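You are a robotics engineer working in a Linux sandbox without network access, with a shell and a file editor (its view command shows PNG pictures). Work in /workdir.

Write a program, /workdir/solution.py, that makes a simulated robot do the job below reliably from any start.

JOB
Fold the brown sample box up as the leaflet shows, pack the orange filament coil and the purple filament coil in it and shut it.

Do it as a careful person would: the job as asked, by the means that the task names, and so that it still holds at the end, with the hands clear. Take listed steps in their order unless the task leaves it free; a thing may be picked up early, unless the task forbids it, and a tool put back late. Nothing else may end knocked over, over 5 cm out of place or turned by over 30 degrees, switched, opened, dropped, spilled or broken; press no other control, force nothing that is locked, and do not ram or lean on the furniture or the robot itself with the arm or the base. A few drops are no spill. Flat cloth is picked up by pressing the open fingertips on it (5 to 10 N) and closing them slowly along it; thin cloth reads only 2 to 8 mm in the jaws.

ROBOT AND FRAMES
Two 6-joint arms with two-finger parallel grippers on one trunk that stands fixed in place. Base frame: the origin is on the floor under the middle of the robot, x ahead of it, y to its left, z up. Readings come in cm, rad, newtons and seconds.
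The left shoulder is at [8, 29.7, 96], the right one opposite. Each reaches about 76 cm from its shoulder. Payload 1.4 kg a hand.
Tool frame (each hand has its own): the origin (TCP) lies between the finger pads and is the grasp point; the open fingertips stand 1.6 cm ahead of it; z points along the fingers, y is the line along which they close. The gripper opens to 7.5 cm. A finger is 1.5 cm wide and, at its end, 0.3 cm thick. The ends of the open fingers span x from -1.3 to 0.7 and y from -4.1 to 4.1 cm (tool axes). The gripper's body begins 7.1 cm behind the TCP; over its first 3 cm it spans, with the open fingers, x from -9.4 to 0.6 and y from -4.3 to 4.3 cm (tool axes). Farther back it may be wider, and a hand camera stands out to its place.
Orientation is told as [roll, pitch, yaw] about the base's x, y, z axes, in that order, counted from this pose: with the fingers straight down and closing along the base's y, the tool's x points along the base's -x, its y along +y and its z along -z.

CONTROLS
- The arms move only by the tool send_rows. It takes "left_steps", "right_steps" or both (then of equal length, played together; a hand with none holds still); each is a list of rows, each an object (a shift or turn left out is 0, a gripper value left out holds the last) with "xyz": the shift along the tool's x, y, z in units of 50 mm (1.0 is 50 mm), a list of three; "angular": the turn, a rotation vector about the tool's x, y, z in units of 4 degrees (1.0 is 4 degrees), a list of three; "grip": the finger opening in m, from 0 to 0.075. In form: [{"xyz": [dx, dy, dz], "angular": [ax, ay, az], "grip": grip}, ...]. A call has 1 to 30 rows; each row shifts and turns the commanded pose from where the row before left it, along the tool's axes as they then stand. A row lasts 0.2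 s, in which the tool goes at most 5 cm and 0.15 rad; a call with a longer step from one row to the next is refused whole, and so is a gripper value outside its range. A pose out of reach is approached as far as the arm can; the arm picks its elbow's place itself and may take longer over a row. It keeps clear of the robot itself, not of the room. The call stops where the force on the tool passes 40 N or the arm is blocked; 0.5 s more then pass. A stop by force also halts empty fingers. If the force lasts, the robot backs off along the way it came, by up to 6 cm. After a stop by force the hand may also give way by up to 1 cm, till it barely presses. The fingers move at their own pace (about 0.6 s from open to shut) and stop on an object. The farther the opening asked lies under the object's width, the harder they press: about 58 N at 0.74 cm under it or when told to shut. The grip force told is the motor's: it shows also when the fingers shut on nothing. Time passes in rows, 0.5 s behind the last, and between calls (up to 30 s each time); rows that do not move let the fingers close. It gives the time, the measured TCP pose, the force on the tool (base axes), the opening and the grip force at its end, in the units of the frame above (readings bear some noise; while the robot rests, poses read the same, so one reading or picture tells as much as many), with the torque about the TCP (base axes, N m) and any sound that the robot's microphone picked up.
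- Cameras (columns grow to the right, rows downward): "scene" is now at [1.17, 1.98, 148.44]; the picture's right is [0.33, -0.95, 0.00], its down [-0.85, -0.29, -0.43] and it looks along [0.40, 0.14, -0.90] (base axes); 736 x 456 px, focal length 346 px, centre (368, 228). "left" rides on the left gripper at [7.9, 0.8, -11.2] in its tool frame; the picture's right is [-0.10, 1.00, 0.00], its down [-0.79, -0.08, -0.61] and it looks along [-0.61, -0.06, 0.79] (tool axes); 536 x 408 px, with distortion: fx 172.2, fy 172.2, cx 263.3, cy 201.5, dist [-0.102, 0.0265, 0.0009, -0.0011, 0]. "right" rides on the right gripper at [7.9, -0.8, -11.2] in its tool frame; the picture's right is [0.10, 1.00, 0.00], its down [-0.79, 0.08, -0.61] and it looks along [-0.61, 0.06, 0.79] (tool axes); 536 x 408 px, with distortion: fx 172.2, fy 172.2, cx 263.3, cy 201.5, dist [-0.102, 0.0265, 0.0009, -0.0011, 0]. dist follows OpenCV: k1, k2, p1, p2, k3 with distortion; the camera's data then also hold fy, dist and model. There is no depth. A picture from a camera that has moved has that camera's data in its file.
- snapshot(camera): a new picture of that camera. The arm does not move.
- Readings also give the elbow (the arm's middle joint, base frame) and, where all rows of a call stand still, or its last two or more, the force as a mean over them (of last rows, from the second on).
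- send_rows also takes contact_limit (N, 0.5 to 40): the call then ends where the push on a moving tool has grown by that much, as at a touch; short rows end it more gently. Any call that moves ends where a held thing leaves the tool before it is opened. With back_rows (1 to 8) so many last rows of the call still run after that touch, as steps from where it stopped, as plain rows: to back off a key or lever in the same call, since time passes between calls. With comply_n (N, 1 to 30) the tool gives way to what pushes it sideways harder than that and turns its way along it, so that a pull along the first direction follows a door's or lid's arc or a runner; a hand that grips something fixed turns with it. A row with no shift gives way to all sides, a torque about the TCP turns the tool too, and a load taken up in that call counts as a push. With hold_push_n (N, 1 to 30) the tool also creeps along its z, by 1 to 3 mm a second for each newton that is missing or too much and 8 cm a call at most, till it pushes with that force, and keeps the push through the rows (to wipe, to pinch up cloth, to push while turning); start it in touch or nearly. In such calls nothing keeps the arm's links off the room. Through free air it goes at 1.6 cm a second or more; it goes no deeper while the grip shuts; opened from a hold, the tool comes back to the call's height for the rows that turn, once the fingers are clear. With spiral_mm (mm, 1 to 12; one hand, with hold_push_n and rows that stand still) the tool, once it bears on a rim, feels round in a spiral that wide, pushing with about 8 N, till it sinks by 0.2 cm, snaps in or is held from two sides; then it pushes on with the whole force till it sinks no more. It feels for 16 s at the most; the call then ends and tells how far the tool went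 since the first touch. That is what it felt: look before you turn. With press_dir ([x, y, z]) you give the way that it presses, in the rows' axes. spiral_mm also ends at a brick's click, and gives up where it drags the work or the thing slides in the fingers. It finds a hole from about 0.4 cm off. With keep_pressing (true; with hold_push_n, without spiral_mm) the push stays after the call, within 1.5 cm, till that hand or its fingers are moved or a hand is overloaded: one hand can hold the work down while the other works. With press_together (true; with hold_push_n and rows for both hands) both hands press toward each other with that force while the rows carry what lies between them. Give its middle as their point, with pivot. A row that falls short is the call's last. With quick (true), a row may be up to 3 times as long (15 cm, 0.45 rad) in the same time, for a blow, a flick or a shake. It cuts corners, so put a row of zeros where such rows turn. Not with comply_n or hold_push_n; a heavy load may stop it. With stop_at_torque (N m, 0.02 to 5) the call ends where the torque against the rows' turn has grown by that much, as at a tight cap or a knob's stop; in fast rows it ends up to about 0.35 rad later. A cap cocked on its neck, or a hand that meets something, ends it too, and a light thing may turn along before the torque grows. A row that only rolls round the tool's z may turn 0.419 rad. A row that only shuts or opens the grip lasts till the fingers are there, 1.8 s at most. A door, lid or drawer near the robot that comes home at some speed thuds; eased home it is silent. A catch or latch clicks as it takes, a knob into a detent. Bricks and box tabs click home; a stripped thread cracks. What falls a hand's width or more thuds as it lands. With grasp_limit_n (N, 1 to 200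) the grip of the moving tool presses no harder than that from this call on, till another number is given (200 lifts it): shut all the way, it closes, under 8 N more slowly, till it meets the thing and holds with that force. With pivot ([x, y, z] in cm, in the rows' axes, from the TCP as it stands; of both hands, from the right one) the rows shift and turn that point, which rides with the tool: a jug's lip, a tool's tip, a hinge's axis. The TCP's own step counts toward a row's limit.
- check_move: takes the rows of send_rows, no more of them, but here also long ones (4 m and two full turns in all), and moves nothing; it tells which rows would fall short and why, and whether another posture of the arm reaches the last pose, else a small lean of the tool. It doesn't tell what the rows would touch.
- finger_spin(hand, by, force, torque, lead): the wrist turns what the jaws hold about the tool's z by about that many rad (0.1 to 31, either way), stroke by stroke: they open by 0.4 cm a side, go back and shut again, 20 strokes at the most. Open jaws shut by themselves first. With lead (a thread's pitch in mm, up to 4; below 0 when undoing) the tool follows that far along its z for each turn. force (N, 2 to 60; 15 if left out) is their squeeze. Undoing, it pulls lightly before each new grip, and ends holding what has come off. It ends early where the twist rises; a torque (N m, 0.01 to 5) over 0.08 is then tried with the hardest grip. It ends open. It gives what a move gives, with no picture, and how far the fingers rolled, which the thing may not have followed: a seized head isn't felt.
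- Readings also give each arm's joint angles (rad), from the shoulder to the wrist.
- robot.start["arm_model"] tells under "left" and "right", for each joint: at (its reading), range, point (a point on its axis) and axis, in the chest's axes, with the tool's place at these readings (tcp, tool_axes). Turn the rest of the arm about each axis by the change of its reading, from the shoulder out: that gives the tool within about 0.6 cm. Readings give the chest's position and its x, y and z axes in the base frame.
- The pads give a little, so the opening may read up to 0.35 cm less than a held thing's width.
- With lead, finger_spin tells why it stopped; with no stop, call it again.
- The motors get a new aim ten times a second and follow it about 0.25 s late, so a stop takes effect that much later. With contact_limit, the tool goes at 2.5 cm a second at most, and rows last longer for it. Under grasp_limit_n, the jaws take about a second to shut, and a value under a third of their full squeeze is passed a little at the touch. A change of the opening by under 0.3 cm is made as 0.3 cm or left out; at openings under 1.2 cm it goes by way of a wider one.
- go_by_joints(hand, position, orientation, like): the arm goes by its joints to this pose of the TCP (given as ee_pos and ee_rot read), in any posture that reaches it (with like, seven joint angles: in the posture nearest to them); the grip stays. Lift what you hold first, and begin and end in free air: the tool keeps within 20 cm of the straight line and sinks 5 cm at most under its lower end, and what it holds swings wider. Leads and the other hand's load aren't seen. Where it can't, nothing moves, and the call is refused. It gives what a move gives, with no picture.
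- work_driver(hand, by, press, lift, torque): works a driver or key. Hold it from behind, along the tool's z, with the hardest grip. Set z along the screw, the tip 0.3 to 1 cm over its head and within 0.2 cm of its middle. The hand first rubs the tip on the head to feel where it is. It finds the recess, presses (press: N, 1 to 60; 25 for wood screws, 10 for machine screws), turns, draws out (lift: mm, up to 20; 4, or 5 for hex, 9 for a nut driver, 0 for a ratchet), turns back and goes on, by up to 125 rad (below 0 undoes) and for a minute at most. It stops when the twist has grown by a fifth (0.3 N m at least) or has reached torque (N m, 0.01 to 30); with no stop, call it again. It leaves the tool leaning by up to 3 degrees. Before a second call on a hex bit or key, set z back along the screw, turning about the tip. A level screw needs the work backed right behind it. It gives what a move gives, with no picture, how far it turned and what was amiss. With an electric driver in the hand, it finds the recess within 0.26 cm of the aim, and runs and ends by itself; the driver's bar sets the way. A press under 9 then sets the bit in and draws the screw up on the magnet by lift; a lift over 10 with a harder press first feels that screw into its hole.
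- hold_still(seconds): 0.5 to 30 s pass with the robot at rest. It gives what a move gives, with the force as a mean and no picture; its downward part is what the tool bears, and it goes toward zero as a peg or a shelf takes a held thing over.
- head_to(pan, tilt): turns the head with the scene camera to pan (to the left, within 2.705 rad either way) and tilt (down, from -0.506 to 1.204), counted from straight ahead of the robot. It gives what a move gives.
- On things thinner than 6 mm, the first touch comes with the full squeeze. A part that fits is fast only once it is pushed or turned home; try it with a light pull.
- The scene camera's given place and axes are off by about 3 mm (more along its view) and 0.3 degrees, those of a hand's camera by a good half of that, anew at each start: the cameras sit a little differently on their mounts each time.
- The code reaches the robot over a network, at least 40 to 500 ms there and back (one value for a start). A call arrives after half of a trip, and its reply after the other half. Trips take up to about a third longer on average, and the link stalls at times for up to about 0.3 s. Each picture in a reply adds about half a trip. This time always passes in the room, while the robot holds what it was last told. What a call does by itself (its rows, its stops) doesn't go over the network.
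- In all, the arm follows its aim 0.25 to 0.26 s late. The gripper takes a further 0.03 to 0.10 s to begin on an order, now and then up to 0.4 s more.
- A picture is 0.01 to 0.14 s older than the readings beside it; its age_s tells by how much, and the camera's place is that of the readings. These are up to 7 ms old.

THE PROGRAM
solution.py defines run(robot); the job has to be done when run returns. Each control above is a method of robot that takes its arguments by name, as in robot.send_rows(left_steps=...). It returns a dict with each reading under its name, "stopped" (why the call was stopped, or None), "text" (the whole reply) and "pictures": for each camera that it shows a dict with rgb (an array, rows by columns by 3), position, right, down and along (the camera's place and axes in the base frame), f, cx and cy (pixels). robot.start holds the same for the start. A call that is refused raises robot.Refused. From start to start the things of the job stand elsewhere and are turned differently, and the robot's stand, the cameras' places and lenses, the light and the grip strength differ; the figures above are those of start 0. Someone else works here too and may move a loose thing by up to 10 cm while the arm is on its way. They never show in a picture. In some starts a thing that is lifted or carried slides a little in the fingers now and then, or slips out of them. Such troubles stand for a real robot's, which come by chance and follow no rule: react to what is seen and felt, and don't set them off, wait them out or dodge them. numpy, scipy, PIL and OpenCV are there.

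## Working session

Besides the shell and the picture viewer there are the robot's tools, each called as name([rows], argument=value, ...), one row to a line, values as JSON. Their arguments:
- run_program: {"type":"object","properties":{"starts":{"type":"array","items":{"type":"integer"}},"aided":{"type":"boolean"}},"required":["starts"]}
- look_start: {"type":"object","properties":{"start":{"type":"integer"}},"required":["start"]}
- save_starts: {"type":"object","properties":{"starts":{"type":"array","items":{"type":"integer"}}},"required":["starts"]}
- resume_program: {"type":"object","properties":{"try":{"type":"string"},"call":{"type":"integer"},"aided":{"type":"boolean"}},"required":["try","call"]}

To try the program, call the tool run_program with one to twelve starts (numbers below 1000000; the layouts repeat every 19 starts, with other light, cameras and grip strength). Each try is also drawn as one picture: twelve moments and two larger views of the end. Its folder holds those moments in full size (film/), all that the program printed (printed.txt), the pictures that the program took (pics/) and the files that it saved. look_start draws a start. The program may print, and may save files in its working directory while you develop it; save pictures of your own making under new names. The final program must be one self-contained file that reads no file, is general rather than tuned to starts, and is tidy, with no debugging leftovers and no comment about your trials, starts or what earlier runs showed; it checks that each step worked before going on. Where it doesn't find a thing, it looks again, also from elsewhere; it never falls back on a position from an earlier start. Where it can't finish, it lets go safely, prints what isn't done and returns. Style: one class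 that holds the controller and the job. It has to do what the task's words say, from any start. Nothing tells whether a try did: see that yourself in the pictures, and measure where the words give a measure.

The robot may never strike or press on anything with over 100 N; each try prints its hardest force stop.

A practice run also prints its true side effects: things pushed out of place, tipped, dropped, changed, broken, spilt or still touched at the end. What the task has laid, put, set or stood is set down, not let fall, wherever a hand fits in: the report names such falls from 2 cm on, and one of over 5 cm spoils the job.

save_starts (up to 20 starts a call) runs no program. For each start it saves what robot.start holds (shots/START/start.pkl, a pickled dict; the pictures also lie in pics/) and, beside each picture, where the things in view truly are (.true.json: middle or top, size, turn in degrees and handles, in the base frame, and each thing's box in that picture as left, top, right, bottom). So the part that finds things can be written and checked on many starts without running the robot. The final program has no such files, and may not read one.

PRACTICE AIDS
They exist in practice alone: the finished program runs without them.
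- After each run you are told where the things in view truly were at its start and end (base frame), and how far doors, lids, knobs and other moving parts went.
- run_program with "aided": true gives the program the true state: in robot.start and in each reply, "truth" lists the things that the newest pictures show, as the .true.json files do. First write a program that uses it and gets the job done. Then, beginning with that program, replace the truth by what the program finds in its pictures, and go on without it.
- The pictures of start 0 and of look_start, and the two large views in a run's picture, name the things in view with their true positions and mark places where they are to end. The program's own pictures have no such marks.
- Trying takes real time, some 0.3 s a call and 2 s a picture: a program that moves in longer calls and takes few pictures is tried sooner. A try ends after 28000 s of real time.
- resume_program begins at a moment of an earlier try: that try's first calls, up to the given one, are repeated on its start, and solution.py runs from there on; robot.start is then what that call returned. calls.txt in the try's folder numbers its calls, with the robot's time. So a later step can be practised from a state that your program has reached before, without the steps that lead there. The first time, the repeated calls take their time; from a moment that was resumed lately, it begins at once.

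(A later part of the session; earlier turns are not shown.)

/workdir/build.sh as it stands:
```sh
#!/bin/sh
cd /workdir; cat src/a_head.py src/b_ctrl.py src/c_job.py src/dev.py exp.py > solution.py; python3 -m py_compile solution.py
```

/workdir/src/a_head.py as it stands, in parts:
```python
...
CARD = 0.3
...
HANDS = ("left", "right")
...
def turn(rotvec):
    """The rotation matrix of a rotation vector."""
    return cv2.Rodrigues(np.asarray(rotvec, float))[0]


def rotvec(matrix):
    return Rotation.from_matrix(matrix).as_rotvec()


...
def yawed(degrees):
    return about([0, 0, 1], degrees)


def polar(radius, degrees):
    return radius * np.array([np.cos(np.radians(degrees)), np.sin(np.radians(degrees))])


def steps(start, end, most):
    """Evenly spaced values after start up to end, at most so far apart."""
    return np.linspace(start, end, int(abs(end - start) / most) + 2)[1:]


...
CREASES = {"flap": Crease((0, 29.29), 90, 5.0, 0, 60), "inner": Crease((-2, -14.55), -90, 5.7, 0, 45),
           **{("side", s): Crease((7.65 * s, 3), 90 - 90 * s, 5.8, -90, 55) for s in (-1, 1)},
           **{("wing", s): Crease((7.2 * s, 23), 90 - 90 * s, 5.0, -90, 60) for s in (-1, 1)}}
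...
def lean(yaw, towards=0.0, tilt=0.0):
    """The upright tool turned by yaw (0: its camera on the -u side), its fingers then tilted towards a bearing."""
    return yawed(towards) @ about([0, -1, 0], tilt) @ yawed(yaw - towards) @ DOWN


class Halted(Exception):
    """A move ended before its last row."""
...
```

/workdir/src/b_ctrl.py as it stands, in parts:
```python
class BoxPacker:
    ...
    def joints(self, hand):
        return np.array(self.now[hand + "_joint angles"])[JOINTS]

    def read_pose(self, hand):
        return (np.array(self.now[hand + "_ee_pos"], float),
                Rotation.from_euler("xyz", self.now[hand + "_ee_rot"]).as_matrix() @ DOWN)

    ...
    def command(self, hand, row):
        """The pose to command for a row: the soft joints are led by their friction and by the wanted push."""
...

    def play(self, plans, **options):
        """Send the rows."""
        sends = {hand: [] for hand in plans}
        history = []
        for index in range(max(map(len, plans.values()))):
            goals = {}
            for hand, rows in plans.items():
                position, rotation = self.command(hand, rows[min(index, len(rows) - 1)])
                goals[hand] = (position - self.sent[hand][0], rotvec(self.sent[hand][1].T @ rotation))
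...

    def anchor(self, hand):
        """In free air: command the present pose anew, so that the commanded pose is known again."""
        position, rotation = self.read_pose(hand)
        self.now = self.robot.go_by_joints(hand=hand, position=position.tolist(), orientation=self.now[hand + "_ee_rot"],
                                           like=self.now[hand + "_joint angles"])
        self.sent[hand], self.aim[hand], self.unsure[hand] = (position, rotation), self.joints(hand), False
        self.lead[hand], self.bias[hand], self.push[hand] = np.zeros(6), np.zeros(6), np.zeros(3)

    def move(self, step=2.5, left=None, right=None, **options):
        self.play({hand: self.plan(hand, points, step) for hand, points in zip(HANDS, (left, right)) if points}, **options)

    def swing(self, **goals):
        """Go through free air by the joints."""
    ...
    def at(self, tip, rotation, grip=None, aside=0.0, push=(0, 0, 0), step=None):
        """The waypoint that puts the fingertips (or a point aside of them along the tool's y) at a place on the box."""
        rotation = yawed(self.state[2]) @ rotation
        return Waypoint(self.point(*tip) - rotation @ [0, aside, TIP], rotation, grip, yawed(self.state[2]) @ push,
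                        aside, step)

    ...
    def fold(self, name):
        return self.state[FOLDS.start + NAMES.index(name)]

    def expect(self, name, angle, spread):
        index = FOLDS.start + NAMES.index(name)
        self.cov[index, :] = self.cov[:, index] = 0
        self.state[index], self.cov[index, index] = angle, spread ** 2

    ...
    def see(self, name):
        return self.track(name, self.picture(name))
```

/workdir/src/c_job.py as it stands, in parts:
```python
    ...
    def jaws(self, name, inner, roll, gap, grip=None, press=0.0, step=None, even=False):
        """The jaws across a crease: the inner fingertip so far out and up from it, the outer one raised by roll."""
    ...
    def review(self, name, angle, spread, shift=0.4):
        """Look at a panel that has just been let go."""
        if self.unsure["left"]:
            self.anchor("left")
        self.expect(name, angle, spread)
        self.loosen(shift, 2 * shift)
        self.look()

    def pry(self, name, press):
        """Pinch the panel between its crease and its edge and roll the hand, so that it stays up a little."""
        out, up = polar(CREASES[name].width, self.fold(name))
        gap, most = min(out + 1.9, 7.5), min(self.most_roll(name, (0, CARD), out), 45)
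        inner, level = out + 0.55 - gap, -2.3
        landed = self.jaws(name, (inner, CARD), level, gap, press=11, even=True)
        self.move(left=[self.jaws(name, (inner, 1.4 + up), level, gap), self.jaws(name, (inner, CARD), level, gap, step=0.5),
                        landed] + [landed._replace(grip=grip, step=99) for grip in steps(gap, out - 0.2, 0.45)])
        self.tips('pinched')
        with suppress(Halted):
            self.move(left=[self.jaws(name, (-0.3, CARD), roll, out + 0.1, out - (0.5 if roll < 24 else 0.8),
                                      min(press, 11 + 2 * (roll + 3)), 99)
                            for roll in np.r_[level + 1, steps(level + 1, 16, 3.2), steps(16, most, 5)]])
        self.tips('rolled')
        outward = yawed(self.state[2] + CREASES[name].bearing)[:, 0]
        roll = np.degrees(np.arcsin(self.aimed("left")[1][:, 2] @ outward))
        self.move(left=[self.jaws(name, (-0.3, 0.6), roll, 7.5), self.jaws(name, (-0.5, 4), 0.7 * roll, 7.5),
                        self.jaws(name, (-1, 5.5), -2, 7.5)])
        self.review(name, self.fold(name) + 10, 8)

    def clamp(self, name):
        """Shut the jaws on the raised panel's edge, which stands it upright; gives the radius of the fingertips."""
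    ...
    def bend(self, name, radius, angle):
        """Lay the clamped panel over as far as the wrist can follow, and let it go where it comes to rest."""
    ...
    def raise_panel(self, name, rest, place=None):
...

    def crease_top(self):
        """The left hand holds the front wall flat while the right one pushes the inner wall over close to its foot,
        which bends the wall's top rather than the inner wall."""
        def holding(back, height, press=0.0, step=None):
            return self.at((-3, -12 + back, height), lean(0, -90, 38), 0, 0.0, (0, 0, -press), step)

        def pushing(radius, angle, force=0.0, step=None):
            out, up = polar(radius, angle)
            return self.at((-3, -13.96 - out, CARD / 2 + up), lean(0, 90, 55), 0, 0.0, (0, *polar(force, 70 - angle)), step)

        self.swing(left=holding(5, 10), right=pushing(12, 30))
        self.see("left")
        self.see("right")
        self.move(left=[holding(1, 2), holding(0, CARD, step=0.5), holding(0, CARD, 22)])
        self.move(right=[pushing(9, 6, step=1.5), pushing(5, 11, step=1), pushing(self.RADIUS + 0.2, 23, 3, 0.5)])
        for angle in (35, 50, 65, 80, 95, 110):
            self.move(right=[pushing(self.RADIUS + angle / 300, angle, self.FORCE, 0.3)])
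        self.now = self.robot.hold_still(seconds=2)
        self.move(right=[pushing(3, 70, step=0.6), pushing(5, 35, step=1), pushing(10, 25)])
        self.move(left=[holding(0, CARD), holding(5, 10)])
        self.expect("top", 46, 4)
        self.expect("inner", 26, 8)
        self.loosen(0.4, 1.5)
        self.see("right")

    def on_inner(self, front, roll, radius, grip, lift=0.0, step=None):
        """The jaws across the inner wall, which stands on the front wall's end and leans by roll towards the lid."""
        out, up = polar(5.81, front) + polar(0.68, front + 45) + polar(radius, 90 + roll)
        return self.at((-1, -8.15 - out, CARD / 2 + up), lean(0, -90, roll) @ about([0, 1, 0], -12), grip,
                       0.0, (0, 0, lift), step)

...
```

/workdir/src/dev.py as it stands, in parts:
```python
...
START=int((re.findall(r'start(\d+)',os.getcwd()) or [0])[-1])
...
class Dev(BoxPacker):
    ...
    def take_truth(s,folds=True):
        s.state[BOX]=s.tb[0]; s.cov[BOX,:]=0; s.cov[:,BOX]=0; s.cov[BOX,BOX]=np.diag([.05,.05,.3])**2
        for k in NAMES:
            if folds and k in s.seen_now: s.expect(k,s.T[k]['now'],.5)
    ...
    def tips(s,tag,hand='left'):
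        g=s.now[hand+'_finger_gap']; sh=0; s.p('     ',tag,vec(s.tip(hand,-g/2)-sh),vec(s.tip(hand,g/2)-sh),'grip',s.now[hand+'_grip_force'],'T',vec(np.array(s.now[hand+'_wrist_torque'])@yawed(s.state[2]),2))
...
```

```bash
cd /workdir && python3 - <<'E'
import re
s=open('src/b_ctrl.py').read()
a=s.index('    def play(self, plans'); b=s.index('    def anchor(self')
s=s[:a]+'''    def subdivided(self, targets):
        """The commanded poses and grips, with more put between those that are too far apart for one row."""
        poses, dense = dict(self.sent), []
        for target in targets:
            moves = {hand: (position - poses[hand][0], rotvec(poses[hand][1].T @ rotation))
                     for hand, (position, rotation, _) in target.items()}
            count = int(max(max(np.linalg.norm(shift) / 4.9, np.linalg.norm(twist) / 0.147)
                            for shift, twist in moves.values())) + 1
            dense += [{hand: (poses[hand][0] + part * shift, poses[hand][1] @ turn(part * twist), target[hand][2])
                       for hand, (shift, twist) in moves.items()} for part in np.arange(1, count + 1) / count]
            poses.update(dense[-1])
        return dense

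    def send(self, targets, **options):
        """One call of send_rows."""
        rows = {hand + "_steps": [] for hand in targets[0]}
        for target in targets:
            for hand, (position, rotation, grip) in target.items():
                before, axes = self.sent[hand]
                rows[hand + "_steps"].append({"xyz": ((position - before) @ axes / 5).tolist(),
                                              "angular": (np.degrees(rotvec(axes.T @ rotation)) / 4).tolist(),
                                              "grip": float(np.clip(grip / 100, 0, 0.075))})
                self.sent[hand] = (position, rotation)
        self.now = self.robot.send_rows(**rows, **options)

    def play(self, plans, sliding=False, **options):
        """Send the planned rows; with sliding, card is meant to slide in the jaws, and that halts nothing."""
        targets = [{hand: (*self.command(hand, rows[min(index, len(rows) - 1)]), self.grip[hand])
                    for hand, rows in plans.items()} for index in range(max(map(len, plans.values())))]
        while targets:
            targets = self.subdivided(targets)
            batch, targets = targets[:30], targets[30:]
            meant = {hand: (*self.sent[hand], self.grip[hand]) for hand in HANDS}
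            self.send(batch, **options)
            stopped, short = self.now["stopped"], re.search(r"as far as the arm can: rows? (\\d+)", self.now["text"])
            if stopped:
                self.sent = {hand: self.read_pose(hand) for hand in HANDS}
                self.unsure = {hand: True for hand in HANDS}
            elif short:
                self.sent.update({hand: batch[int(short[1]) - 1][hand][:2] for hand in plans})
                self.unsure.update({hand: True for hand in plans})
            if stopped and sliding and "left the tool" in stopped:
                row = int(re.search(r"stopped in row (\\d+)", self.now["text"])[1])
                pressing = {hand: meant[hand] for hand in HANDS if self.push[hand].any()}
                targets = [{**pressing, **target} for target in batch[min(row, len(batch) - 1):] + targets]
            elif stopped or short:
                for hand in HANDS if stopped else plans:
                    self.aim[hand] = self.joints(hand)
                    self.lead[hand], self.bias[hand], self.push[hand] = np.zeros(6), np.zeros(6), np.zeros(3)
                    self.grip[hand] = min(self.now[hand + "_finger_gap"], 7.5) if hand in plans else self.grip[hand]
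                raise Halted(stopped or "out of reach")

'''+s[b:]
open('src/b_ctrl.py','w').write(s)

s=open('src/c_job.py').read()
a=s.index('        self.move(left=[self.jaws(name, (inner, 1.4 + up)'); b=s.index("        outward = yawed(self.state[2] + CREASES")
s=s[:a]+'''        self.move(left=[self.jaws(name, (inner, 1.4 + up), level, gap), self.jaws(name, (inner, CARD), level, gap, step=0.5)])
        self.move(left=[landed] + [landed._replace(grip=grip, step=99) for grip in steps(gap, out - 0.2, 0.45)]
                  + [self.jaws(name, (-0.3, CARD), roll, out + 0.1, out - (0.5 if roll < 24 else 0.8),
                               min(press, 11 + 2 * (roll + 3)), 99)
                     for roll in np.r_[level + 1, level + 1, level + 1, steps(level + 1, 16, 3.2), steps(16, most, 5)]], sliding=True)
'''+s[b:]
a=s.index('    def crease_top(self)'); b=s.index('    def on_inner(self')
s=s[:a]+'''    def crease_top(self, land=1.8, behind=1.3, most=45, last=1.2, press=22):
        """Pry up the narrow top of the front wall: one fingertip holds the wall down, the other drags the top up."""
        up = polar(5.7, self.fold("inner"))[1]

        def anchored(behind, roll, gap, press=0.0, step=99, height=CARD):
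            return self.jaws("inner", (-0.6 - behind, height), roll, gap, press=press, step=step, even=True)

        self.move(left=[anchored(land, 0, 7.5, step=2.5, height=up + 1.5), anchored(land, 0, 7.5, step=1),
                        anchored(land, 0, 7.5, press, 1)])
        self.tips('landed')
        self.move(left=[anchored(land, np.interp(gap, [3, 5.5, 7.5], [4, 8, 0]), gap, press) for gap in steps(7.5, land + 0.8, 0.5)]
                  + [anchored(behind, 4, behind + 0.6, press)], sliding=True)
        self.tips('pinched')
        for roll in steps(4, most, 11):
            self.move(left=[anchored(behind, r, np.interp(r, [4, 15, most], [behind + 0.6, behind + 0.6, last]), press)
                            for r in (roll - 6, roll - 3, roll)], sliding=True)
        self.tips('rolled')
        self.now = self.robot.hold_still(seconds=2)
        self.move(left=[anchored(behind + 1, 20, 5, step=1.5, height=1), anchored(behind + 2, 15, 6, step=2.5, height=8)])
        self.expect("top", 50, 4)
        self.review("inner", 45, 10)

'''+s[b:]
open('src/c_job.py','w').write(s)
E
cp exp.py exp_026.py
cat > exp.py <<'E'
def calib(d):
    for k in range(2):
        d.swing(left=d.at((-3,12+3*k,10-4*k),lean(-10-40*k,-30,15+20*k),0)); d.see('left')
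def experiment(d):
    P={16:(1.8,1.3,45,1.2,22),35:(1.8,1.3,35,1.2,22),54:(2.2,1.8,45,1.7,22),73:(1.5,1.0,35,0.6,22),12:(1.8,1.3,45,1.5,28),31:(1.5,1.0,25,0.6,15)}[START]
    d.take_truth(); d.swing(right=d.at((-8,-45,22),lean(0),0)); calib(d)
    d.raise_panel('inner',26)
    d.bend('inner',d.clamp('inner'),95)
    d.crease_top(*P)
E
./build.sh
```

```text
(no output)
```

run_program(starts=[16,35,54,73,12,31], aided=true)

```text
start 16: the program ran to its end; ended at 71 s after 33 calls; force stops 0; side effects: none; picture: runs/027_start16/film.png
truly, at the start (base frame, cm): brown sample box middle [38.9, 18.0, 74.1], turned 15.0 degrees; orange filament coil middle [33.9, -20.4, 74.8], turned -92.0 degrees; brown sample box inside top [38.9, 18.2, 74.3], turned 15.0 degrees; purple filament coil middle [50.0, -16.6, 74.8], turned 62.0 degrees; brown sample box left side middle [28.7, 15.3, 74.1], turned to -0.0 degrees (shut 90.0, open 0.0); brown sample box left front ear middle [31.5, 4.9, 74.1], turned to -0.0 degrees (shut 90.0, open 0.0); brown sample box left back ear middle [26.0, 25.7, 74.1], turned to 0.0 degrees (shut 90.0, open 0.0); brown sample box front wall middle [41.7, 7.3, 74.1], turned to -0.0 degrees (shut 90.0, open 0.0); brown sample box back wall middle [36.1, 28.7, 74.1], turned to -0.0 degrees (shut 90.0, open 0.0); brown sample box wall top middle [42.6, 4.2, 74.1], turned to -0.0 degrees (shut 90.0, open 0.0); brown sample box inner wall middle [43.4, 1.1, 74.1], turned to -0.0 degrees (shut 90.0, open 0.0); brown sample box right side middle [49.1, 20.7, 74.1], turned to -0.0 degrees (shut 90.0, open 0.0); brown sample box right front ear middle [51.9, 10.3, 74.1], turned to -0.0 degrees (shut 90.0, open 0.0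); brown sample box right back ear middle [46.4, 31.1, 74.1], turned to 0.0 degrees (shut 90.0, open 0.0); brown sample box left lid wing middle [24.2, 36.9, 74.1], turned to 0.0 degrees (shut 90.0, open 0.0); brown sample box lid middle [33.4, 38.9, 74.1], turned to -0.0 degrees (shut 90.0, open 0.0)
truly, at the end (base frame, cm): brown sample box middle [39.9, 19.0, 74.2], turned 11.0 degrees; orange filament coil middle [33.9, -20.4, 74.8], turned -92.0 degrees; brown sample box inside top [39.9, 19.1, 74.3], turned 11.0 degrees; purple filament coil middle [50.0, -16.6, 74.8], turned 62.0 degrees; brown sample box inner wall middle [42.8, 4.1, 77.1], turned to 66.0 degrees (shut 90.0, open 0.0); brown sample box wall top middle [42.6, 4.9, 74.2], turned to 14.0 degrees (shut 90.0, open 0.0); brown sample box front wall middle [42.0, 8.1, 74.2], turned to -0.0 degrees (shut 90.0, open 0.0); brown sample box left front ear middle [31.6, 6.4, 74.2], turned to 0.1 degrees (shut 90.0, open 0.0); brown sample box right front ear middle [52.3, 10.4, 74.2], turned to 0.2 degrees (shut 90.0, open 0.0); brown sample box left side middle [29.5, 16.9, 74.2], turned to 0.6 degrees (shut 90.0, open 0.0); brown sample box right side middle [50.3, 21.0, 74.2], turned to 0.1 degrees (shut 90.0, open 0.0); brown sample box back wall middle [37.8, 29.8, 74.2], turned to 0.0 degrees (shut 90.0, open 0.0); brown sample box left back ear middle [27.5, 27.5, 74.2], turned to 1.1 degrees (shut 90.0, open 0.0); brown sample box right back ear middle [48.2, 31.6, 74.2], turned to 0.3 degrees (shut 90.0, open 0.0); brown sample box lid middle [35.7, 40.2, 74.2], turned to -0.0 degrees (shut 90.0, open 0.0); brown sample box left lid wing middle [26.4, 38.7, 74.2], turned to 0.0 degrees (shut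 90.0, open 0.0)
truly, parts that move: brown sample box left side turns from 90 (shut) to 0 (open) degrees: -0 at the start, -0 to 0.7 on the way, 0.6 at the end; brown sample box left front ear turns from 90 (shut) to 0 (open) degrees: -0 at the start, -0 to 0.1 on the way, 0.1 at the end; brown sample box left back ear turns from 90 (shut) to 0 (open) degrees: 0 at the start, 0 to 1.1 on the way, 1.1 at the end; brown sample box front wall turns from 90 (shut) to 0 (open) degrees: -0 at the start, -0.2 to 2.6 on the way, -0 at the end; brown sample box back wall turns from 90 (shut) to 0 (open) degrees: -0 at the start, -0.1 to -0 on the way, 0 at the end; brown sample box wall top turns from 90 (shut) to 0 (open) degrees: -0 at the start, -0.5 to 33.3 on the way, 14 at the end; brown sample box inner wall turns from 90 (shut) to 0 (open) degrees: -0 at the start, -0 to 111.4 on the way, 66 at the end; brown sample box right side turns from 90 (shut) to 0 (open) degrees: -0 at the start, -0 to 0.1 on the way, 0.1 at the end

start 35: the program ran to its end; ended at 69 s after 34 calls; force stops 0; side effects: none; picture: runs/027_start35/film.png
truly, at the start (base frame, cm): brown sample box middle [38.9, 18.0, 74.1], turned 15.0 degrees; orange filament coil middle [33.9, -20.4, 74.8], turned -92.0 degrees; brown sample box inside top [38.9, 18.2, 74.3], turned 15.0 degrees; purple filament coil middle [50.0, -16.6, 74.8], turned 62.0 degrees; brown sample box left side middle [28.7, 15.3, 74.1], turned to -0.0 degrees (shut 90.0, open 0.0); brown sample box back wall middle [36.1, 28.7, 74.1], turned to -0.0 degrees (shut 90.0, open 0.0); brown sample box left back ear middle [26.0, 25.7, 74.1], turned to 0.0 degrees (shut 90.0, open 0.0); brown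 sample box right side middle [49.1, 20.7, 74.1], turned to -0.0 degrees (shut 90.0, open 0.0); brown sample box front wall middle [41.7, 7.3, 74.1], turned to -0.0 degrees (shut 90.0, open 0.0); brown sample box left front ear middle [31.5, 4.9, 74.1], turned to -0.0 degrees (shut 90.0, open 0.0); brown sample box right back ear middle [46.4, 31.1, 74.1], turned to 0.0 degrees (shut 90.0, open 0.0); brown sample box lid middle [33.4, 38.9, 74.1], turned to -0.0 degrees (shut 90.0, open 0.0); brown sample box left lid wing middle [24.2, 36.9, 74.1], turned to 0.0 degrees (shut 90.0, open 0.0); brown sample box wall top middle [42.6, 4.2, 74.1], turned to -0.0 degrees (shut 90.0, open 0.0); brown sample box right front ear middle [51.9, 10.3, 74.1], turned to -0.0 degrees (shut 90.0, open 0.0); brown sample box inner wall middle [43.4, 1.1, 74.1], turned to -0.0 degrees (shut 90.0, open 0.0)
truly, at the end (base frame, cm): brown sample box middle [39.8, 20.5, 74.2], turned 10.0 degrees; orange filament coil middle [33.9, -20.4, 74.8], turned -92.0 degrees; brown sample box inside top [39.8, 20.6, 74.3], turned 10.0 degrees; purple filament coil middle [50.0, -16.6, 74.8], turned 62.0 degrees; brown sample box inner wall middle [42.6, 5.2, 76.9], turned to 67.0 degrees (shut 90.0, open 0.0); brown sample box wall top middle [42.4, 6.4, 74.2], turned to 4.2 degrees (shut 90.0, open 0.0); brown sample box front wall middle [41.8, 9.6, 74.2], turned to 0.2 degrees (shut 90.0, open 0.0); brown sample box left front ear middle [31.3, 8.0, 74.2], turned to 0.2 degrees (shut 90.0, open 0.0); brown sample box right front ear middle [52.1, 11.7, 74.2], turned to 0.2 degrees (shut 90.0, open 0.0); brown sample box left side middle [29.4, 18.6, 74.2], turned to 0.2 degrees (shut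 90.0, open 0.0); brown sample box right side middle [50.2, 22.3, 74.2], turned to 0.2 degrees (shut 90.0, open 0.0); brown sample box back wall middle [37.9, 31.4, 74.2], turned to -0.0 degrees (shut 90.0, open 0.0); brown sample box left back ear middle [27.5, 29.2, 74.2], turned to 0.1 degrees (shut 90.0, open 0.0); brown sample box right back ear middle [48.3, 32.9, 74.2], turned to 0.1 degrees (shut 90.0, open 0.0); brown sample box lid middle [36.0, 41.7, 74.1], turned to 0.0 degrees (shut 90.0, open 0.0); brown sample box left lid wing middle [26.6, 40.4, 74.2], turned to 0.0 degrees (shut 90.0, open 0.0)
truly, parts that move: brown sample box left side turns from 90 (shut) to 0 (open) degrees: -0 at the start, -0 to 0.3 on the way, 0.2 at the end; brown sample box back wall turns from 90 (shut) to 0 (open) degrees: -0 at the start, -0.1 to -0 on the way, -0 at the end; brown sample box left back ear turns from 90 (shut) to 0 (open) degrees: 0 at the start, 0 to 0.1 on the way, 0.1 at the end; brown sample box right side turns from 90 (shut) to 0 (open) degrees: -0 at the start, -0 to 0.2 on the way, 0.2 at the end; brown sample box front wall turns from 90 (shut) to 0 (open) degrees: -0 at the start, -0.2 to 0.9 on the way, 0.2 at the end; brown sample box left front ear turns from 90 (shut) to 0 (open) degrees: -0 at the start, -0 to 0.2 on the way, 0.2 at the end; brown sample box right back ear turns from 90 (shut) to 0 (open) degrees: 0 at the start, 0 to 0.1 on the way, 0.1 at the end; brown sample box lid turns from 90 (shut) to 0 (open) degrees: -0 at the start, -0 to 0.1 on the way, 0 at the end

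start 54: the program ran to its end; ended at 73 s after 35 calls; force stops 0; side effects: none; picture: runs/027_start54/film.png
truly, at the start (base frame, cm): brown sample box middle [38.9, 18.0, 74.1], turned 15.0 degrees; orange filament coil middle [33.9, -20.5, 74.8], turned -92.0 degrees; brown sample box inside top [38.9, 18.2, 74.3], turned 15.0 degrees; purple filament coil middle [50.0, -16.6, 74.8], turned 62.0 degrees; brown sample box left side middle [28.7, 15.3, 74.1], turned to -0.0 degrees (shut 90.0, open 0.0); brown sample box back wall middle [36.1, 28.7, 74.1], turned to -0.0 degrees (shut 90.0, open 0.0); brown sample box left back ear middle [26.0, 25.7, 74.1], turned to 0.0 degrees (shut 90.0, open 0.0); brown sample box right side middle [49.1, 20.7, 74.1], turned to -0.0 degrees (shut 90.0, open 0.0); brown sample box front wall middle [41.8, 7.3, 74.1], turned to -0.0 degrees (shut 90.0, open 0.0); brown sample box left front ear middle [31.5, 4.9, 74.1], turned to -0.0 degrees (shut 90.0, open 0.0); brown sample box right back ear middle [46.4, 31.1, 74.1], turned to 0.0 degrees (shut 90.0, open 0.0); brown sample box lid middle [33.4, 38.9, 74.1], turned to -0.0 degrees (shut 90.0, open 0.0); brown sample box left lid wing middle [24.2, 36.9, 74.1], turned to 0.0 degrees (shut 90.0, open 0.0); brown sample box wall top middle [42.6, 4.2, 74.1], turned to -0.0 degrees (shut 90.0, open 0.0); brown sample box right front ear middle [51.9, 10.3, 74.1], turned to -0.0 degrees (shut 90.0, open 0.0); brown sample box right lid wing middle [42.5, 41.7, 74.1], turned to 0.0 degrees (shut 90.0, open 0.0)
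truly, at the end (base frame, cm): brown sample box middle [40.2, 18.3, 74.1], turned 11.0 degrees; orange filament coil middle [33.9, -20.5, 74.8], turned -92.0 degrees; brown sample box inside top [40.2, 18.5, 74.3], turned 11.0 degrees; purple filament coil middle [50.0, -16.6, 74.8], turned 62.0 degrees; brown sample box inner wall middle [43.2, 3.1, 77.0], turned to 70.4 degrees (shut 90.0, open 0.0); brown sample box wall top middle [43.0, 4.3, 74.2], turned to 2.6 degrees (shut 90.0, open 0.0); brown sample box front wall middle [42.3, 7.4, 74.2], turned to 0.5 degrees (shut 90.0, open 0.0); brown sample box left front ear middle [31.9, 5.7, 74.2], turned to 0.2 degrees (shut 90.0, open 0.0); brown sample box right front ear middle [52.6, 9.8, 74.2], turned to 0.7 degrees (shut 90.0, open 0.0); brown sample box left side middle [29.8, 16.3, 74.2], turned to 0.9 degrees (shut 90.0, open 0.0); brown sample box right side middle [50.6, 20.3, 74.2], turned to 0.1 degrees (shut 90.0, open 0.0); brown sample box back wall middle [38.1, 29.2, 74.1], turned to -0.0 degrees (shut 90.0, open 0.0); brown sample box left back ear middle [27.8, 26.8, 74.2], turned to 0.2 degrees (shut 90.0, open 0.0); brown sample box right back ear middle [48.5, 30.9, 74.2], turned to 0.1 degrees (shut 90.0, open 0.0); brown sample box lid middle [36.1, 39.5, 74.1], turned to 0.0 degrees (shut 90.0, open 0.0); brown sample box left lid wing middle [26.7, 38.1, 74.2], turned to 0.3 degrees (shut 90.0, open 0.0)
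truly, parts that move: brown sample box left side turns from 90 (shut) to 0 (open) degrees: -0 at the start, -0 to 0.9 on the way, 0.9 at the end; brown sample box back wall turns from 90 (shut) to 0 (open) degrees: -0 at the start, -0.1 to -0 on the way, -0 at the end; brown sample box left back ear turns from 90 (shut) to 0 (open) degrees: 0 at the start, 0 to 0.2 on the way, 0.2 at the end; brown sample box right side turns from 90 (shut) to 0 (open) degrees: -0 at the start, -0 to 0.1 on the way, 0.1 at the end; brown sample box front wall turns from 90 (shut) to 0 (open) degrees: -0 at the start, -0.2 to 0.7 on the way, 0.5 at the end; brown sample box left front ear turns from 90 (shut) to 0 (open) degrees: -0 at the start, -0 to 0.2 on the way, 0.2 at the end; brown sample box right back ear turns from 90 (shut) to 0 (open) degrees: 0 at the start, 0 to 0.1 on the way, 0.1 at the end; brown sample box lid turns from 90 (shut) to 0 (open) degrees: -0 at the start, -0 to -0 on the way, 0 at the end

start 73: the program ran to its end; ended at 69 s after 32 calls; force stops 0; side effects: none; picture: runs/027_start73/film.png
truly, at the start (base frame, cm): brown sample box middle [38.9, 18.0, 74.1], turned 15.0 degrees; orange filament coil middle [33.9, -20.5, 74.8], turned -92.0 degrees; brown sample box inside top [38.9, 18.2, 74.3], turned 15.0 degrees; purple filament coil middle [50.0, -16.6, 74.8], turned 62.0 degrees; brown sample box left side middle [28.7, 15.3, 74.1], turned to -0.0 degrees (shut 90.0, open 0.0); brown sample box back wall middle [36.1, 28.7, 74.1], turned to -0.0 degrees (shut 90.0, open 0.0); brown sample box left back ear middle [26.0, 25.7, 74.1], turned to 0.0 degrees (shut 90.0, open 0.0); brown sample box right side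 middle [49.1, 20.7, 74.1], turned to -0.0 degrees (shut 90.0, open 0.0); brown sample box front wall middle [41.8, 7.3, 74.1], turned to -0.0 degrees (shut 90.0, open 0.0); brown sample box right back ear middle [46.4, 31.1, 74.1], turned to 0.0 degrees (shut 90.0, open 0.0); brown sample box left front ear middle [31.5, 4.9, 74.1], turned to -0.0 degrees (shut 90.0, open 0.0); brown sample box lid middle [33.4, 38.9, 74.1], turned to -0.0 degrees (shut 90.0, open 0.0); brown sample box left lid wing middle [24.2, 36.9, 74.1], turned to 0.0 degrees (shut 90.0, open 0.0); brown sample box wall top middle [42.6, 4.2, 74.1], turned to -0.0 degrees (shut 90.0, open 0.0); brown sample box right front ear middle [51.9, 10.3, 74.1], turned to -0.0 degrees (shut 90.0, open 0.0); brown sample box inner wall middle [43.4, 1.1, 74.1], turned to -0.0 degrees (shut 90.0, open 0.0)
truly, at the end (base frame, cm): brown sample box middle [39.5, 20.2, 74.2], turned 12.0 degrees; orange filament coil middle [33.9, -20.5, 74.8], turned -92.0 degrees; brown sample box inside top [39.5, 20.4, 74.3], turned 12.0 degrees; purple filament coil middle [50.0, -16.6, 74.8], turned 62.0 degrees; brown sample box inner wall middle [42.8, 4.6, 76.8], turned to 62.3 degrees (shut 90.0, open 0.0); brown sample box wall top middle [42.5, 6.2, 74.2], turned to 1.4 degrees (shut 90.0, open 0.0); brown sample box front wall middle [41.8, 9.4, 74.2], turned to 0.1 degrees (shut 90.0, open 0.0); brown sample box left front ear middle [31.4, 7.5, 74.2], turned to 0.2 degrees (shut 90.0, open 0.0); brown sample box right front ear middle [52.1, 11.9, 74.2], turned to 0.2 degrees (shut 90.0, open 0.0); brown sample box left side middle [29.2, 18.0, 74.2], turned to 0.1 degrees (shut 90.0, open 0.0); brown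 sample box right side middle [49.8, 22.4, 74.2], turned to 0.2 degrees (shut 90.0, open 0.0); brown sample box back wall middle [37.2, 31.0, 74.2], turned to -0.0 degrees (shut 90.0, open 0.0); brown sample box left back ear middle [26.9, 28.5, 74.2], turned to 0.1 degrees (shut 90.0, open 0.0); brown sample box right back ear middle [47.6, 32.9, 74.2], turned to 0.2 degrees (shut 90.0, open 0.0); brown sample box lid middle [35.0, 41.4, 74.1], turned to 0.0 degrees (shut 90.0, open 0.0); brown sample box left lid wing middle [25.7, 39.7, 74.2], turned to 0.1 degrees (shut 90.0, open 0.0)
truly, parts that move: brown sample box left side turns from 90 (shut) to 0 (open) degrees: -0 at the start, -0 to 0.2 on the way, 0.1 at the end; brown sample box back wall turns from 90 (shut) to 0 (open) degrees: -0 at the start, -0.1 to -0 on the way, -0 at the end; brown sample box left back ear turns from 90 (shut) to 0 (open) degrees: 0 at the start, 0 to 0.1 on the way, 0.1 at the end; brown sample box right side turns from 90 (shut) to 0 (open) degrees: -0 at the start, -0 to 0.2 on the way, 0.2 at the end; brown sample box front wall turns from 90 (shut) to 0 (open) degrees: -0 at the start, -0.2 to 0.1 on the way, 0.1 at the end; brown sample box right back ear turns from 90 (shut) to 0 (open) degrees: 0 at the start, 0 to 0.2 on the way, 0.2 at the end; brown sample box left front ear turns from 90 (shut) to 0 (open) degrees: -0 at the start, -0 to 0.2 on the way, 0.2 at the end; brown sample box lid turns from 90 (shut) to 0 (open) degrees: -0 at the start, -0 to 0.1 on the way, 0 at the end

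start 12: the program ran to its end; ended at 56 s after 26 calls; force stops 1, the hardest at 40 N; side effects: sample box front is still touched; picture: runs/027_start12/film.png
truly, at the start (base frame, cm): brown sample box middle [36.4, 14.1, 74.2], turned -5.0 degrees; orange filament coil middle [32.3, -21.4, 74.8], turned 78.0 degrees; brown sample box inside top [36.4, 14.3, 74.3], turned -5.0 degrees; purple filament coil middle [61.8, -16.3, 74.8], turned -154.0 degrees; brown sample box left side middle [25.9, 15.0, 74.2], turned to -0.0 degrees (shut 90.0, open 0.0); brown sample box left front ear middle [25.0, 4.3, 74.2], turned to 0.0 degrees (shut 90.0, open 0.0); brown sample box front wall middle [35.5, 3.1, 74.2], turned to 0.0 degrees (shut 90.0, open 0.0); brown sample box wall top middle [35.2, -0.1, 74.2], turned to -0.0 degrees (shut 90.0, open 0.0); brown sample box inner wall middle [35.0, -3.3, 74.2], turned to -0.0 degrees (shut 90.0, open 0.0); brown sample box left back ear middle [26.8, 25.7, 74.2], turned to -0.0 degrees (shut 90.0, open 0.0); brown sample box back wall middle [37.3, 25.2, 74.2], turned to -0.1 degrees (shut 90.0, open 0.0); brown sample box right side middle [46.9, 13.3, 74.2], turned to -0.0 degrees (shut 90.0, open 0.0); brown sample box right front ear middle [46.0, 2.5, 74.2], turned to 0.0 degrees (shut 90.0, open 0.0); brown sample box right back ear middle [47.8, 24.0, 74.2], turned to -0.0 degrees (shut 90.0, open 0.0); brown sample box lid middle [38.2, 35.7, 74.2], turned to 0.0 degrees (shut 90.0, open 0.0); brown sample box left lid wing middle [28.8, 36.8, 74.2], turned to -0.0 degrees (shut 90.0, open 0.0)
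truly, at the end (base frame, cm): brown sample box middle [37.0, 13.8, 74.2], turned -5.0 degrees; orange filament coil middle [32.3, -21.4, 74.8], turned 78.0 degrees; brown sample box inside top [37.0, 14.0, 74.3], turned -5.0 degrees; purple filament coil middle [61.8, -16.3, 74.8], turned -154.0 degrees; brown sample box inner wall middle [35.5, -2.7, 76.3], turned to 46.0 degrees (shut 90.0, open 0.0); brown sample box wall top middle [35.7, -0.5, 74.2], turned to 1.4 degrees (shut 90.0, open 0.0); brown sample box front wall middle [36.0, 2.8, 74.1], turned to -0.0 degrees (shut 90.0, open 0.0); brown sample box left front ear middle [25.5, 4.1, 74.2], turned to 0.1 degrees (shut 90.0, open 0.0); brown sample box right front ear middle [46.5, 2.1, 74.2], turned to 0.1 degrees (shut 90.0, open 0.0); brown sample box left side middle [26.5, 14.8, 74.2], turned to 0.2 degrees (shut 90.0, open 0.0); brown sample box right side middle [47.5, 12.8, 74.2], turned to 0.2 degrees (shut 90.0, open 0.0); brown sample box back wall middle [38.0, 24.8, 74.2], turned to -0.0 degrees (shut 90.0, open 0.0); brown sample box left back ear middle [27.5, 25.5, 74.2], turned to 0.1 degrees (shut 90.0, open 0.0); brown sample box right back ear middle [48.5, 23.5, 74.2], turned to 0.0 degrees (shut 90.0, open 0.0); brown sample box lid middle [39.0, 35.3, 74.1], turned to 0.0 degrees (shut 90.0, open 0.0); brown sample box left lid wing middle [29.6, 36.5, 74.2], turned to 0.1 degrees (shut 90.0, open 0.0)
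truly, parts that move: brown sample box left side turns from 90 (shut) to 0 (open) degrees: -0 at the start, -0 to 0.2 on the way, 0.2 at the end; brown sample box left front ear turns from 90 (shut) to 0 (open) degrees: 0 at the start, 0 to 0.1 on the way, 0.1 at the end; brown sample box front wall turns from 90 (shut) to 0 (open) degrees: 0 at the start, -0.2 to 0.2 on the way, -0 at the end; brown sample box wall top turns from 90 (shut) to 0 (open) degrees: -0 at the start, -0.7 to 9.5 on the way, 1.4 at the end; brown sample box inner wall turns from 90 (shut) to 0 (open) degrees: -0 at the start, -0 to 85.6 on the way, 46 at the end; brown sample box left back ear turns from 90 (shut) to 0 (open) degrees: -0 at the start, -0 to 0.1 on the way, 0.1 at the end; brown sample box back wall turns from 90 (shut) to 0 (open) degrees: -0.1 at the start, -0.1 to 0.1 on the way, -0 at the end; brown sample box right side turns from 90 (shut) to 0 (open) degrees: -0 at the start, -0 to 0.2 on the way, 0.2 at the end
EXCEPTION

start 31: the program ran to its end; ended at 44 s after 20 calls; force stops 1, the hardest at 40 N; side effects: sample box inner is still touched; picture: runs/027_start31/film.png
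truly, at the start (base frame, cm): brown sample box middle [36.4, 14.1, 74.2], turned -5.0 degrees; orange filament coil middle [32.3, -21.4, 74.8], turned 78.0 degrees; brown sample box inside top [36.4, 14.3, 74.3], turned -5.0 degrees; purple filament coil middle [61.8, -16.3, 74.8], turned -154.0 degrees; brown sample box left side middle [25.9, 15.0, 74.2], turned to -0.0 degrees (shut 90.0, open 0.0); brown sample box left front ear middle [25.0, 4.3, 74.2], turned to 0.0 degrees (shut 90.0, open 0.0); brown sample box front wall middle [35.5, 3.1, 74.2], turned to 0.0 degrees (shut 90.0, open 0.0); brown sample box left back ear middle [26.8, 25.7, 74.2], turned to -0.0 degrees (shut 90.0, open 0.0); brown sample box back wall middle [37.3, 25.2, 74.2], turned to -0.1 degrees (shut 90.0, open 0.0); brown sample box wall top middle [35.2, -0.1, 74.2], turned to -0.0 degrees (shut 90.0, open 0.0); brown sample box right side middle [46.9, 13.3, 74.2], turned to -0.0 degrees (shut 90.0, open 0.0); brown sample box inner wall middle [35.0, -3.3, 74.2], turned to -0.0 degrees (shut 90.0, open 0.0); brown sample box right front ear middle [46.0, 2.5, 74.2], turned to 0.0 degrees (shut 90.0, open 0.0); brown sample box right back ear middle [47.8, 24.0, 74.2], turned to -0.0 degrees (shut 90.0, open 0.0); brown sample box lid middle [38.2, 35.7, 74.2], turned to 0.0 degrees (shut 90.0, open 0.0); brown sample box left lid wing middle [28.8, 36.8, 74.2], turned to -0.0 degrees (shut 90.0, open 0.0)
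truly, at the end (base frame, cm): brown sample box middle [36.5, 14.0, 74.1], turned -4.0 degrees; orange filament coil middle [32.3, -21.4, 74.8], turned 78.0 degrees; brown sample box inside top [36.5, 14.1, 74.3], turned -4.0 degrees; purple filament coil middle [61.8, -16.3, 74.8], turned -154.0 degrees; brown sample box inner wall middle [35.4, -2.5, 76.3], turned to 47.5 degrees (shut 90.0, open 0.0); brown sample box wall top middle [35.5, -0.3, 74.2], turned to 1.9 degrees (shut 90.0, open 0.0); brown sample box front wall middle [35.7, 2.9, 74.1], turned to -0.0 degrees (shut 90.0, open 0.0); brown sample box left front ear middle [25.2, 3.9, 74.2], turned to 0.0 degrees (shut 90.0, open 0.0); brown sample box right front ear middle [46.3, 2.5, 74.2], turned to 0.1 degrees (shut 90.0, open 0.0); brown sample box left side middle [25.9, 14.7, 74.2], turned to 0.0 degrees (shut 90.0, open 0.0); brown sample box right side middle [47.0, 13.2, 74.2], turned to 0.2 degrees (shut 90.0, open 0.0); brown sample box back wall middle [37.2, 25.0, 74.1], turned to 0.0 degrees (shut 90.0, open 0.0); brown sample box left back ear middle [26.6, 25.4, 74.2], turned to 0.1 degrees (shut 90.0, open 0.0); brown sample box right back ear middle [47.7, 24.0, 74.2], turned to 0.0 degrees (shut 90.0, open 0.0); brown sample box lid middle [37.9, 35.5, 74.1], turned to -0.0 degrees (shut 90.0, open 0.0); brown sample box left lid wing middle [28.5, 36.5, 74.2], turned to 0.0 degrees (shut 90.0, open 0.0)
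truly, parts that move: brown sample box left side turns from 90 (shut) to 0 (open) degrees: -0 at the start, -0 to 0.1 on the way, 0 at the end; brown sample box left front ear turns from 90 (shut) to 0 (open) degrees: 0 at the start, 0 to 0 on the way, 0 at the end; brown sample box front wall turns from 90 (shut) to 0 (open) degrees: 0 at the start, -0.2 to 0 on the way, -0 at the end; brown sample box left back ear turns from 90 (shut) to 0 (open) degrees: -0 at the start, -0 to 0.1 on the way, 0.1 at the end; brown sample box back wall turns from 90 (shut) to 0 (open) degrees: -0.1 at the start, -0.1 to -0 on the way, 0 at the end; brown sample box wall top turns from 90 (shut) to 0 (open) degrees: -0 at the start, -0.6 to 4.1 on the way, 1.9 at the end; brown sample box right side turns from 90 (shut) to 0 (open) degrees: -0 at the start, -0 to 0.2 on the way, 0.2 at the end; brown sample box inner wall turns from 90 (shut) to 0 (open) degrees: -0 at the start, -0 to 62.1 on the way, 47.5 at the end
EXCEPTION
```

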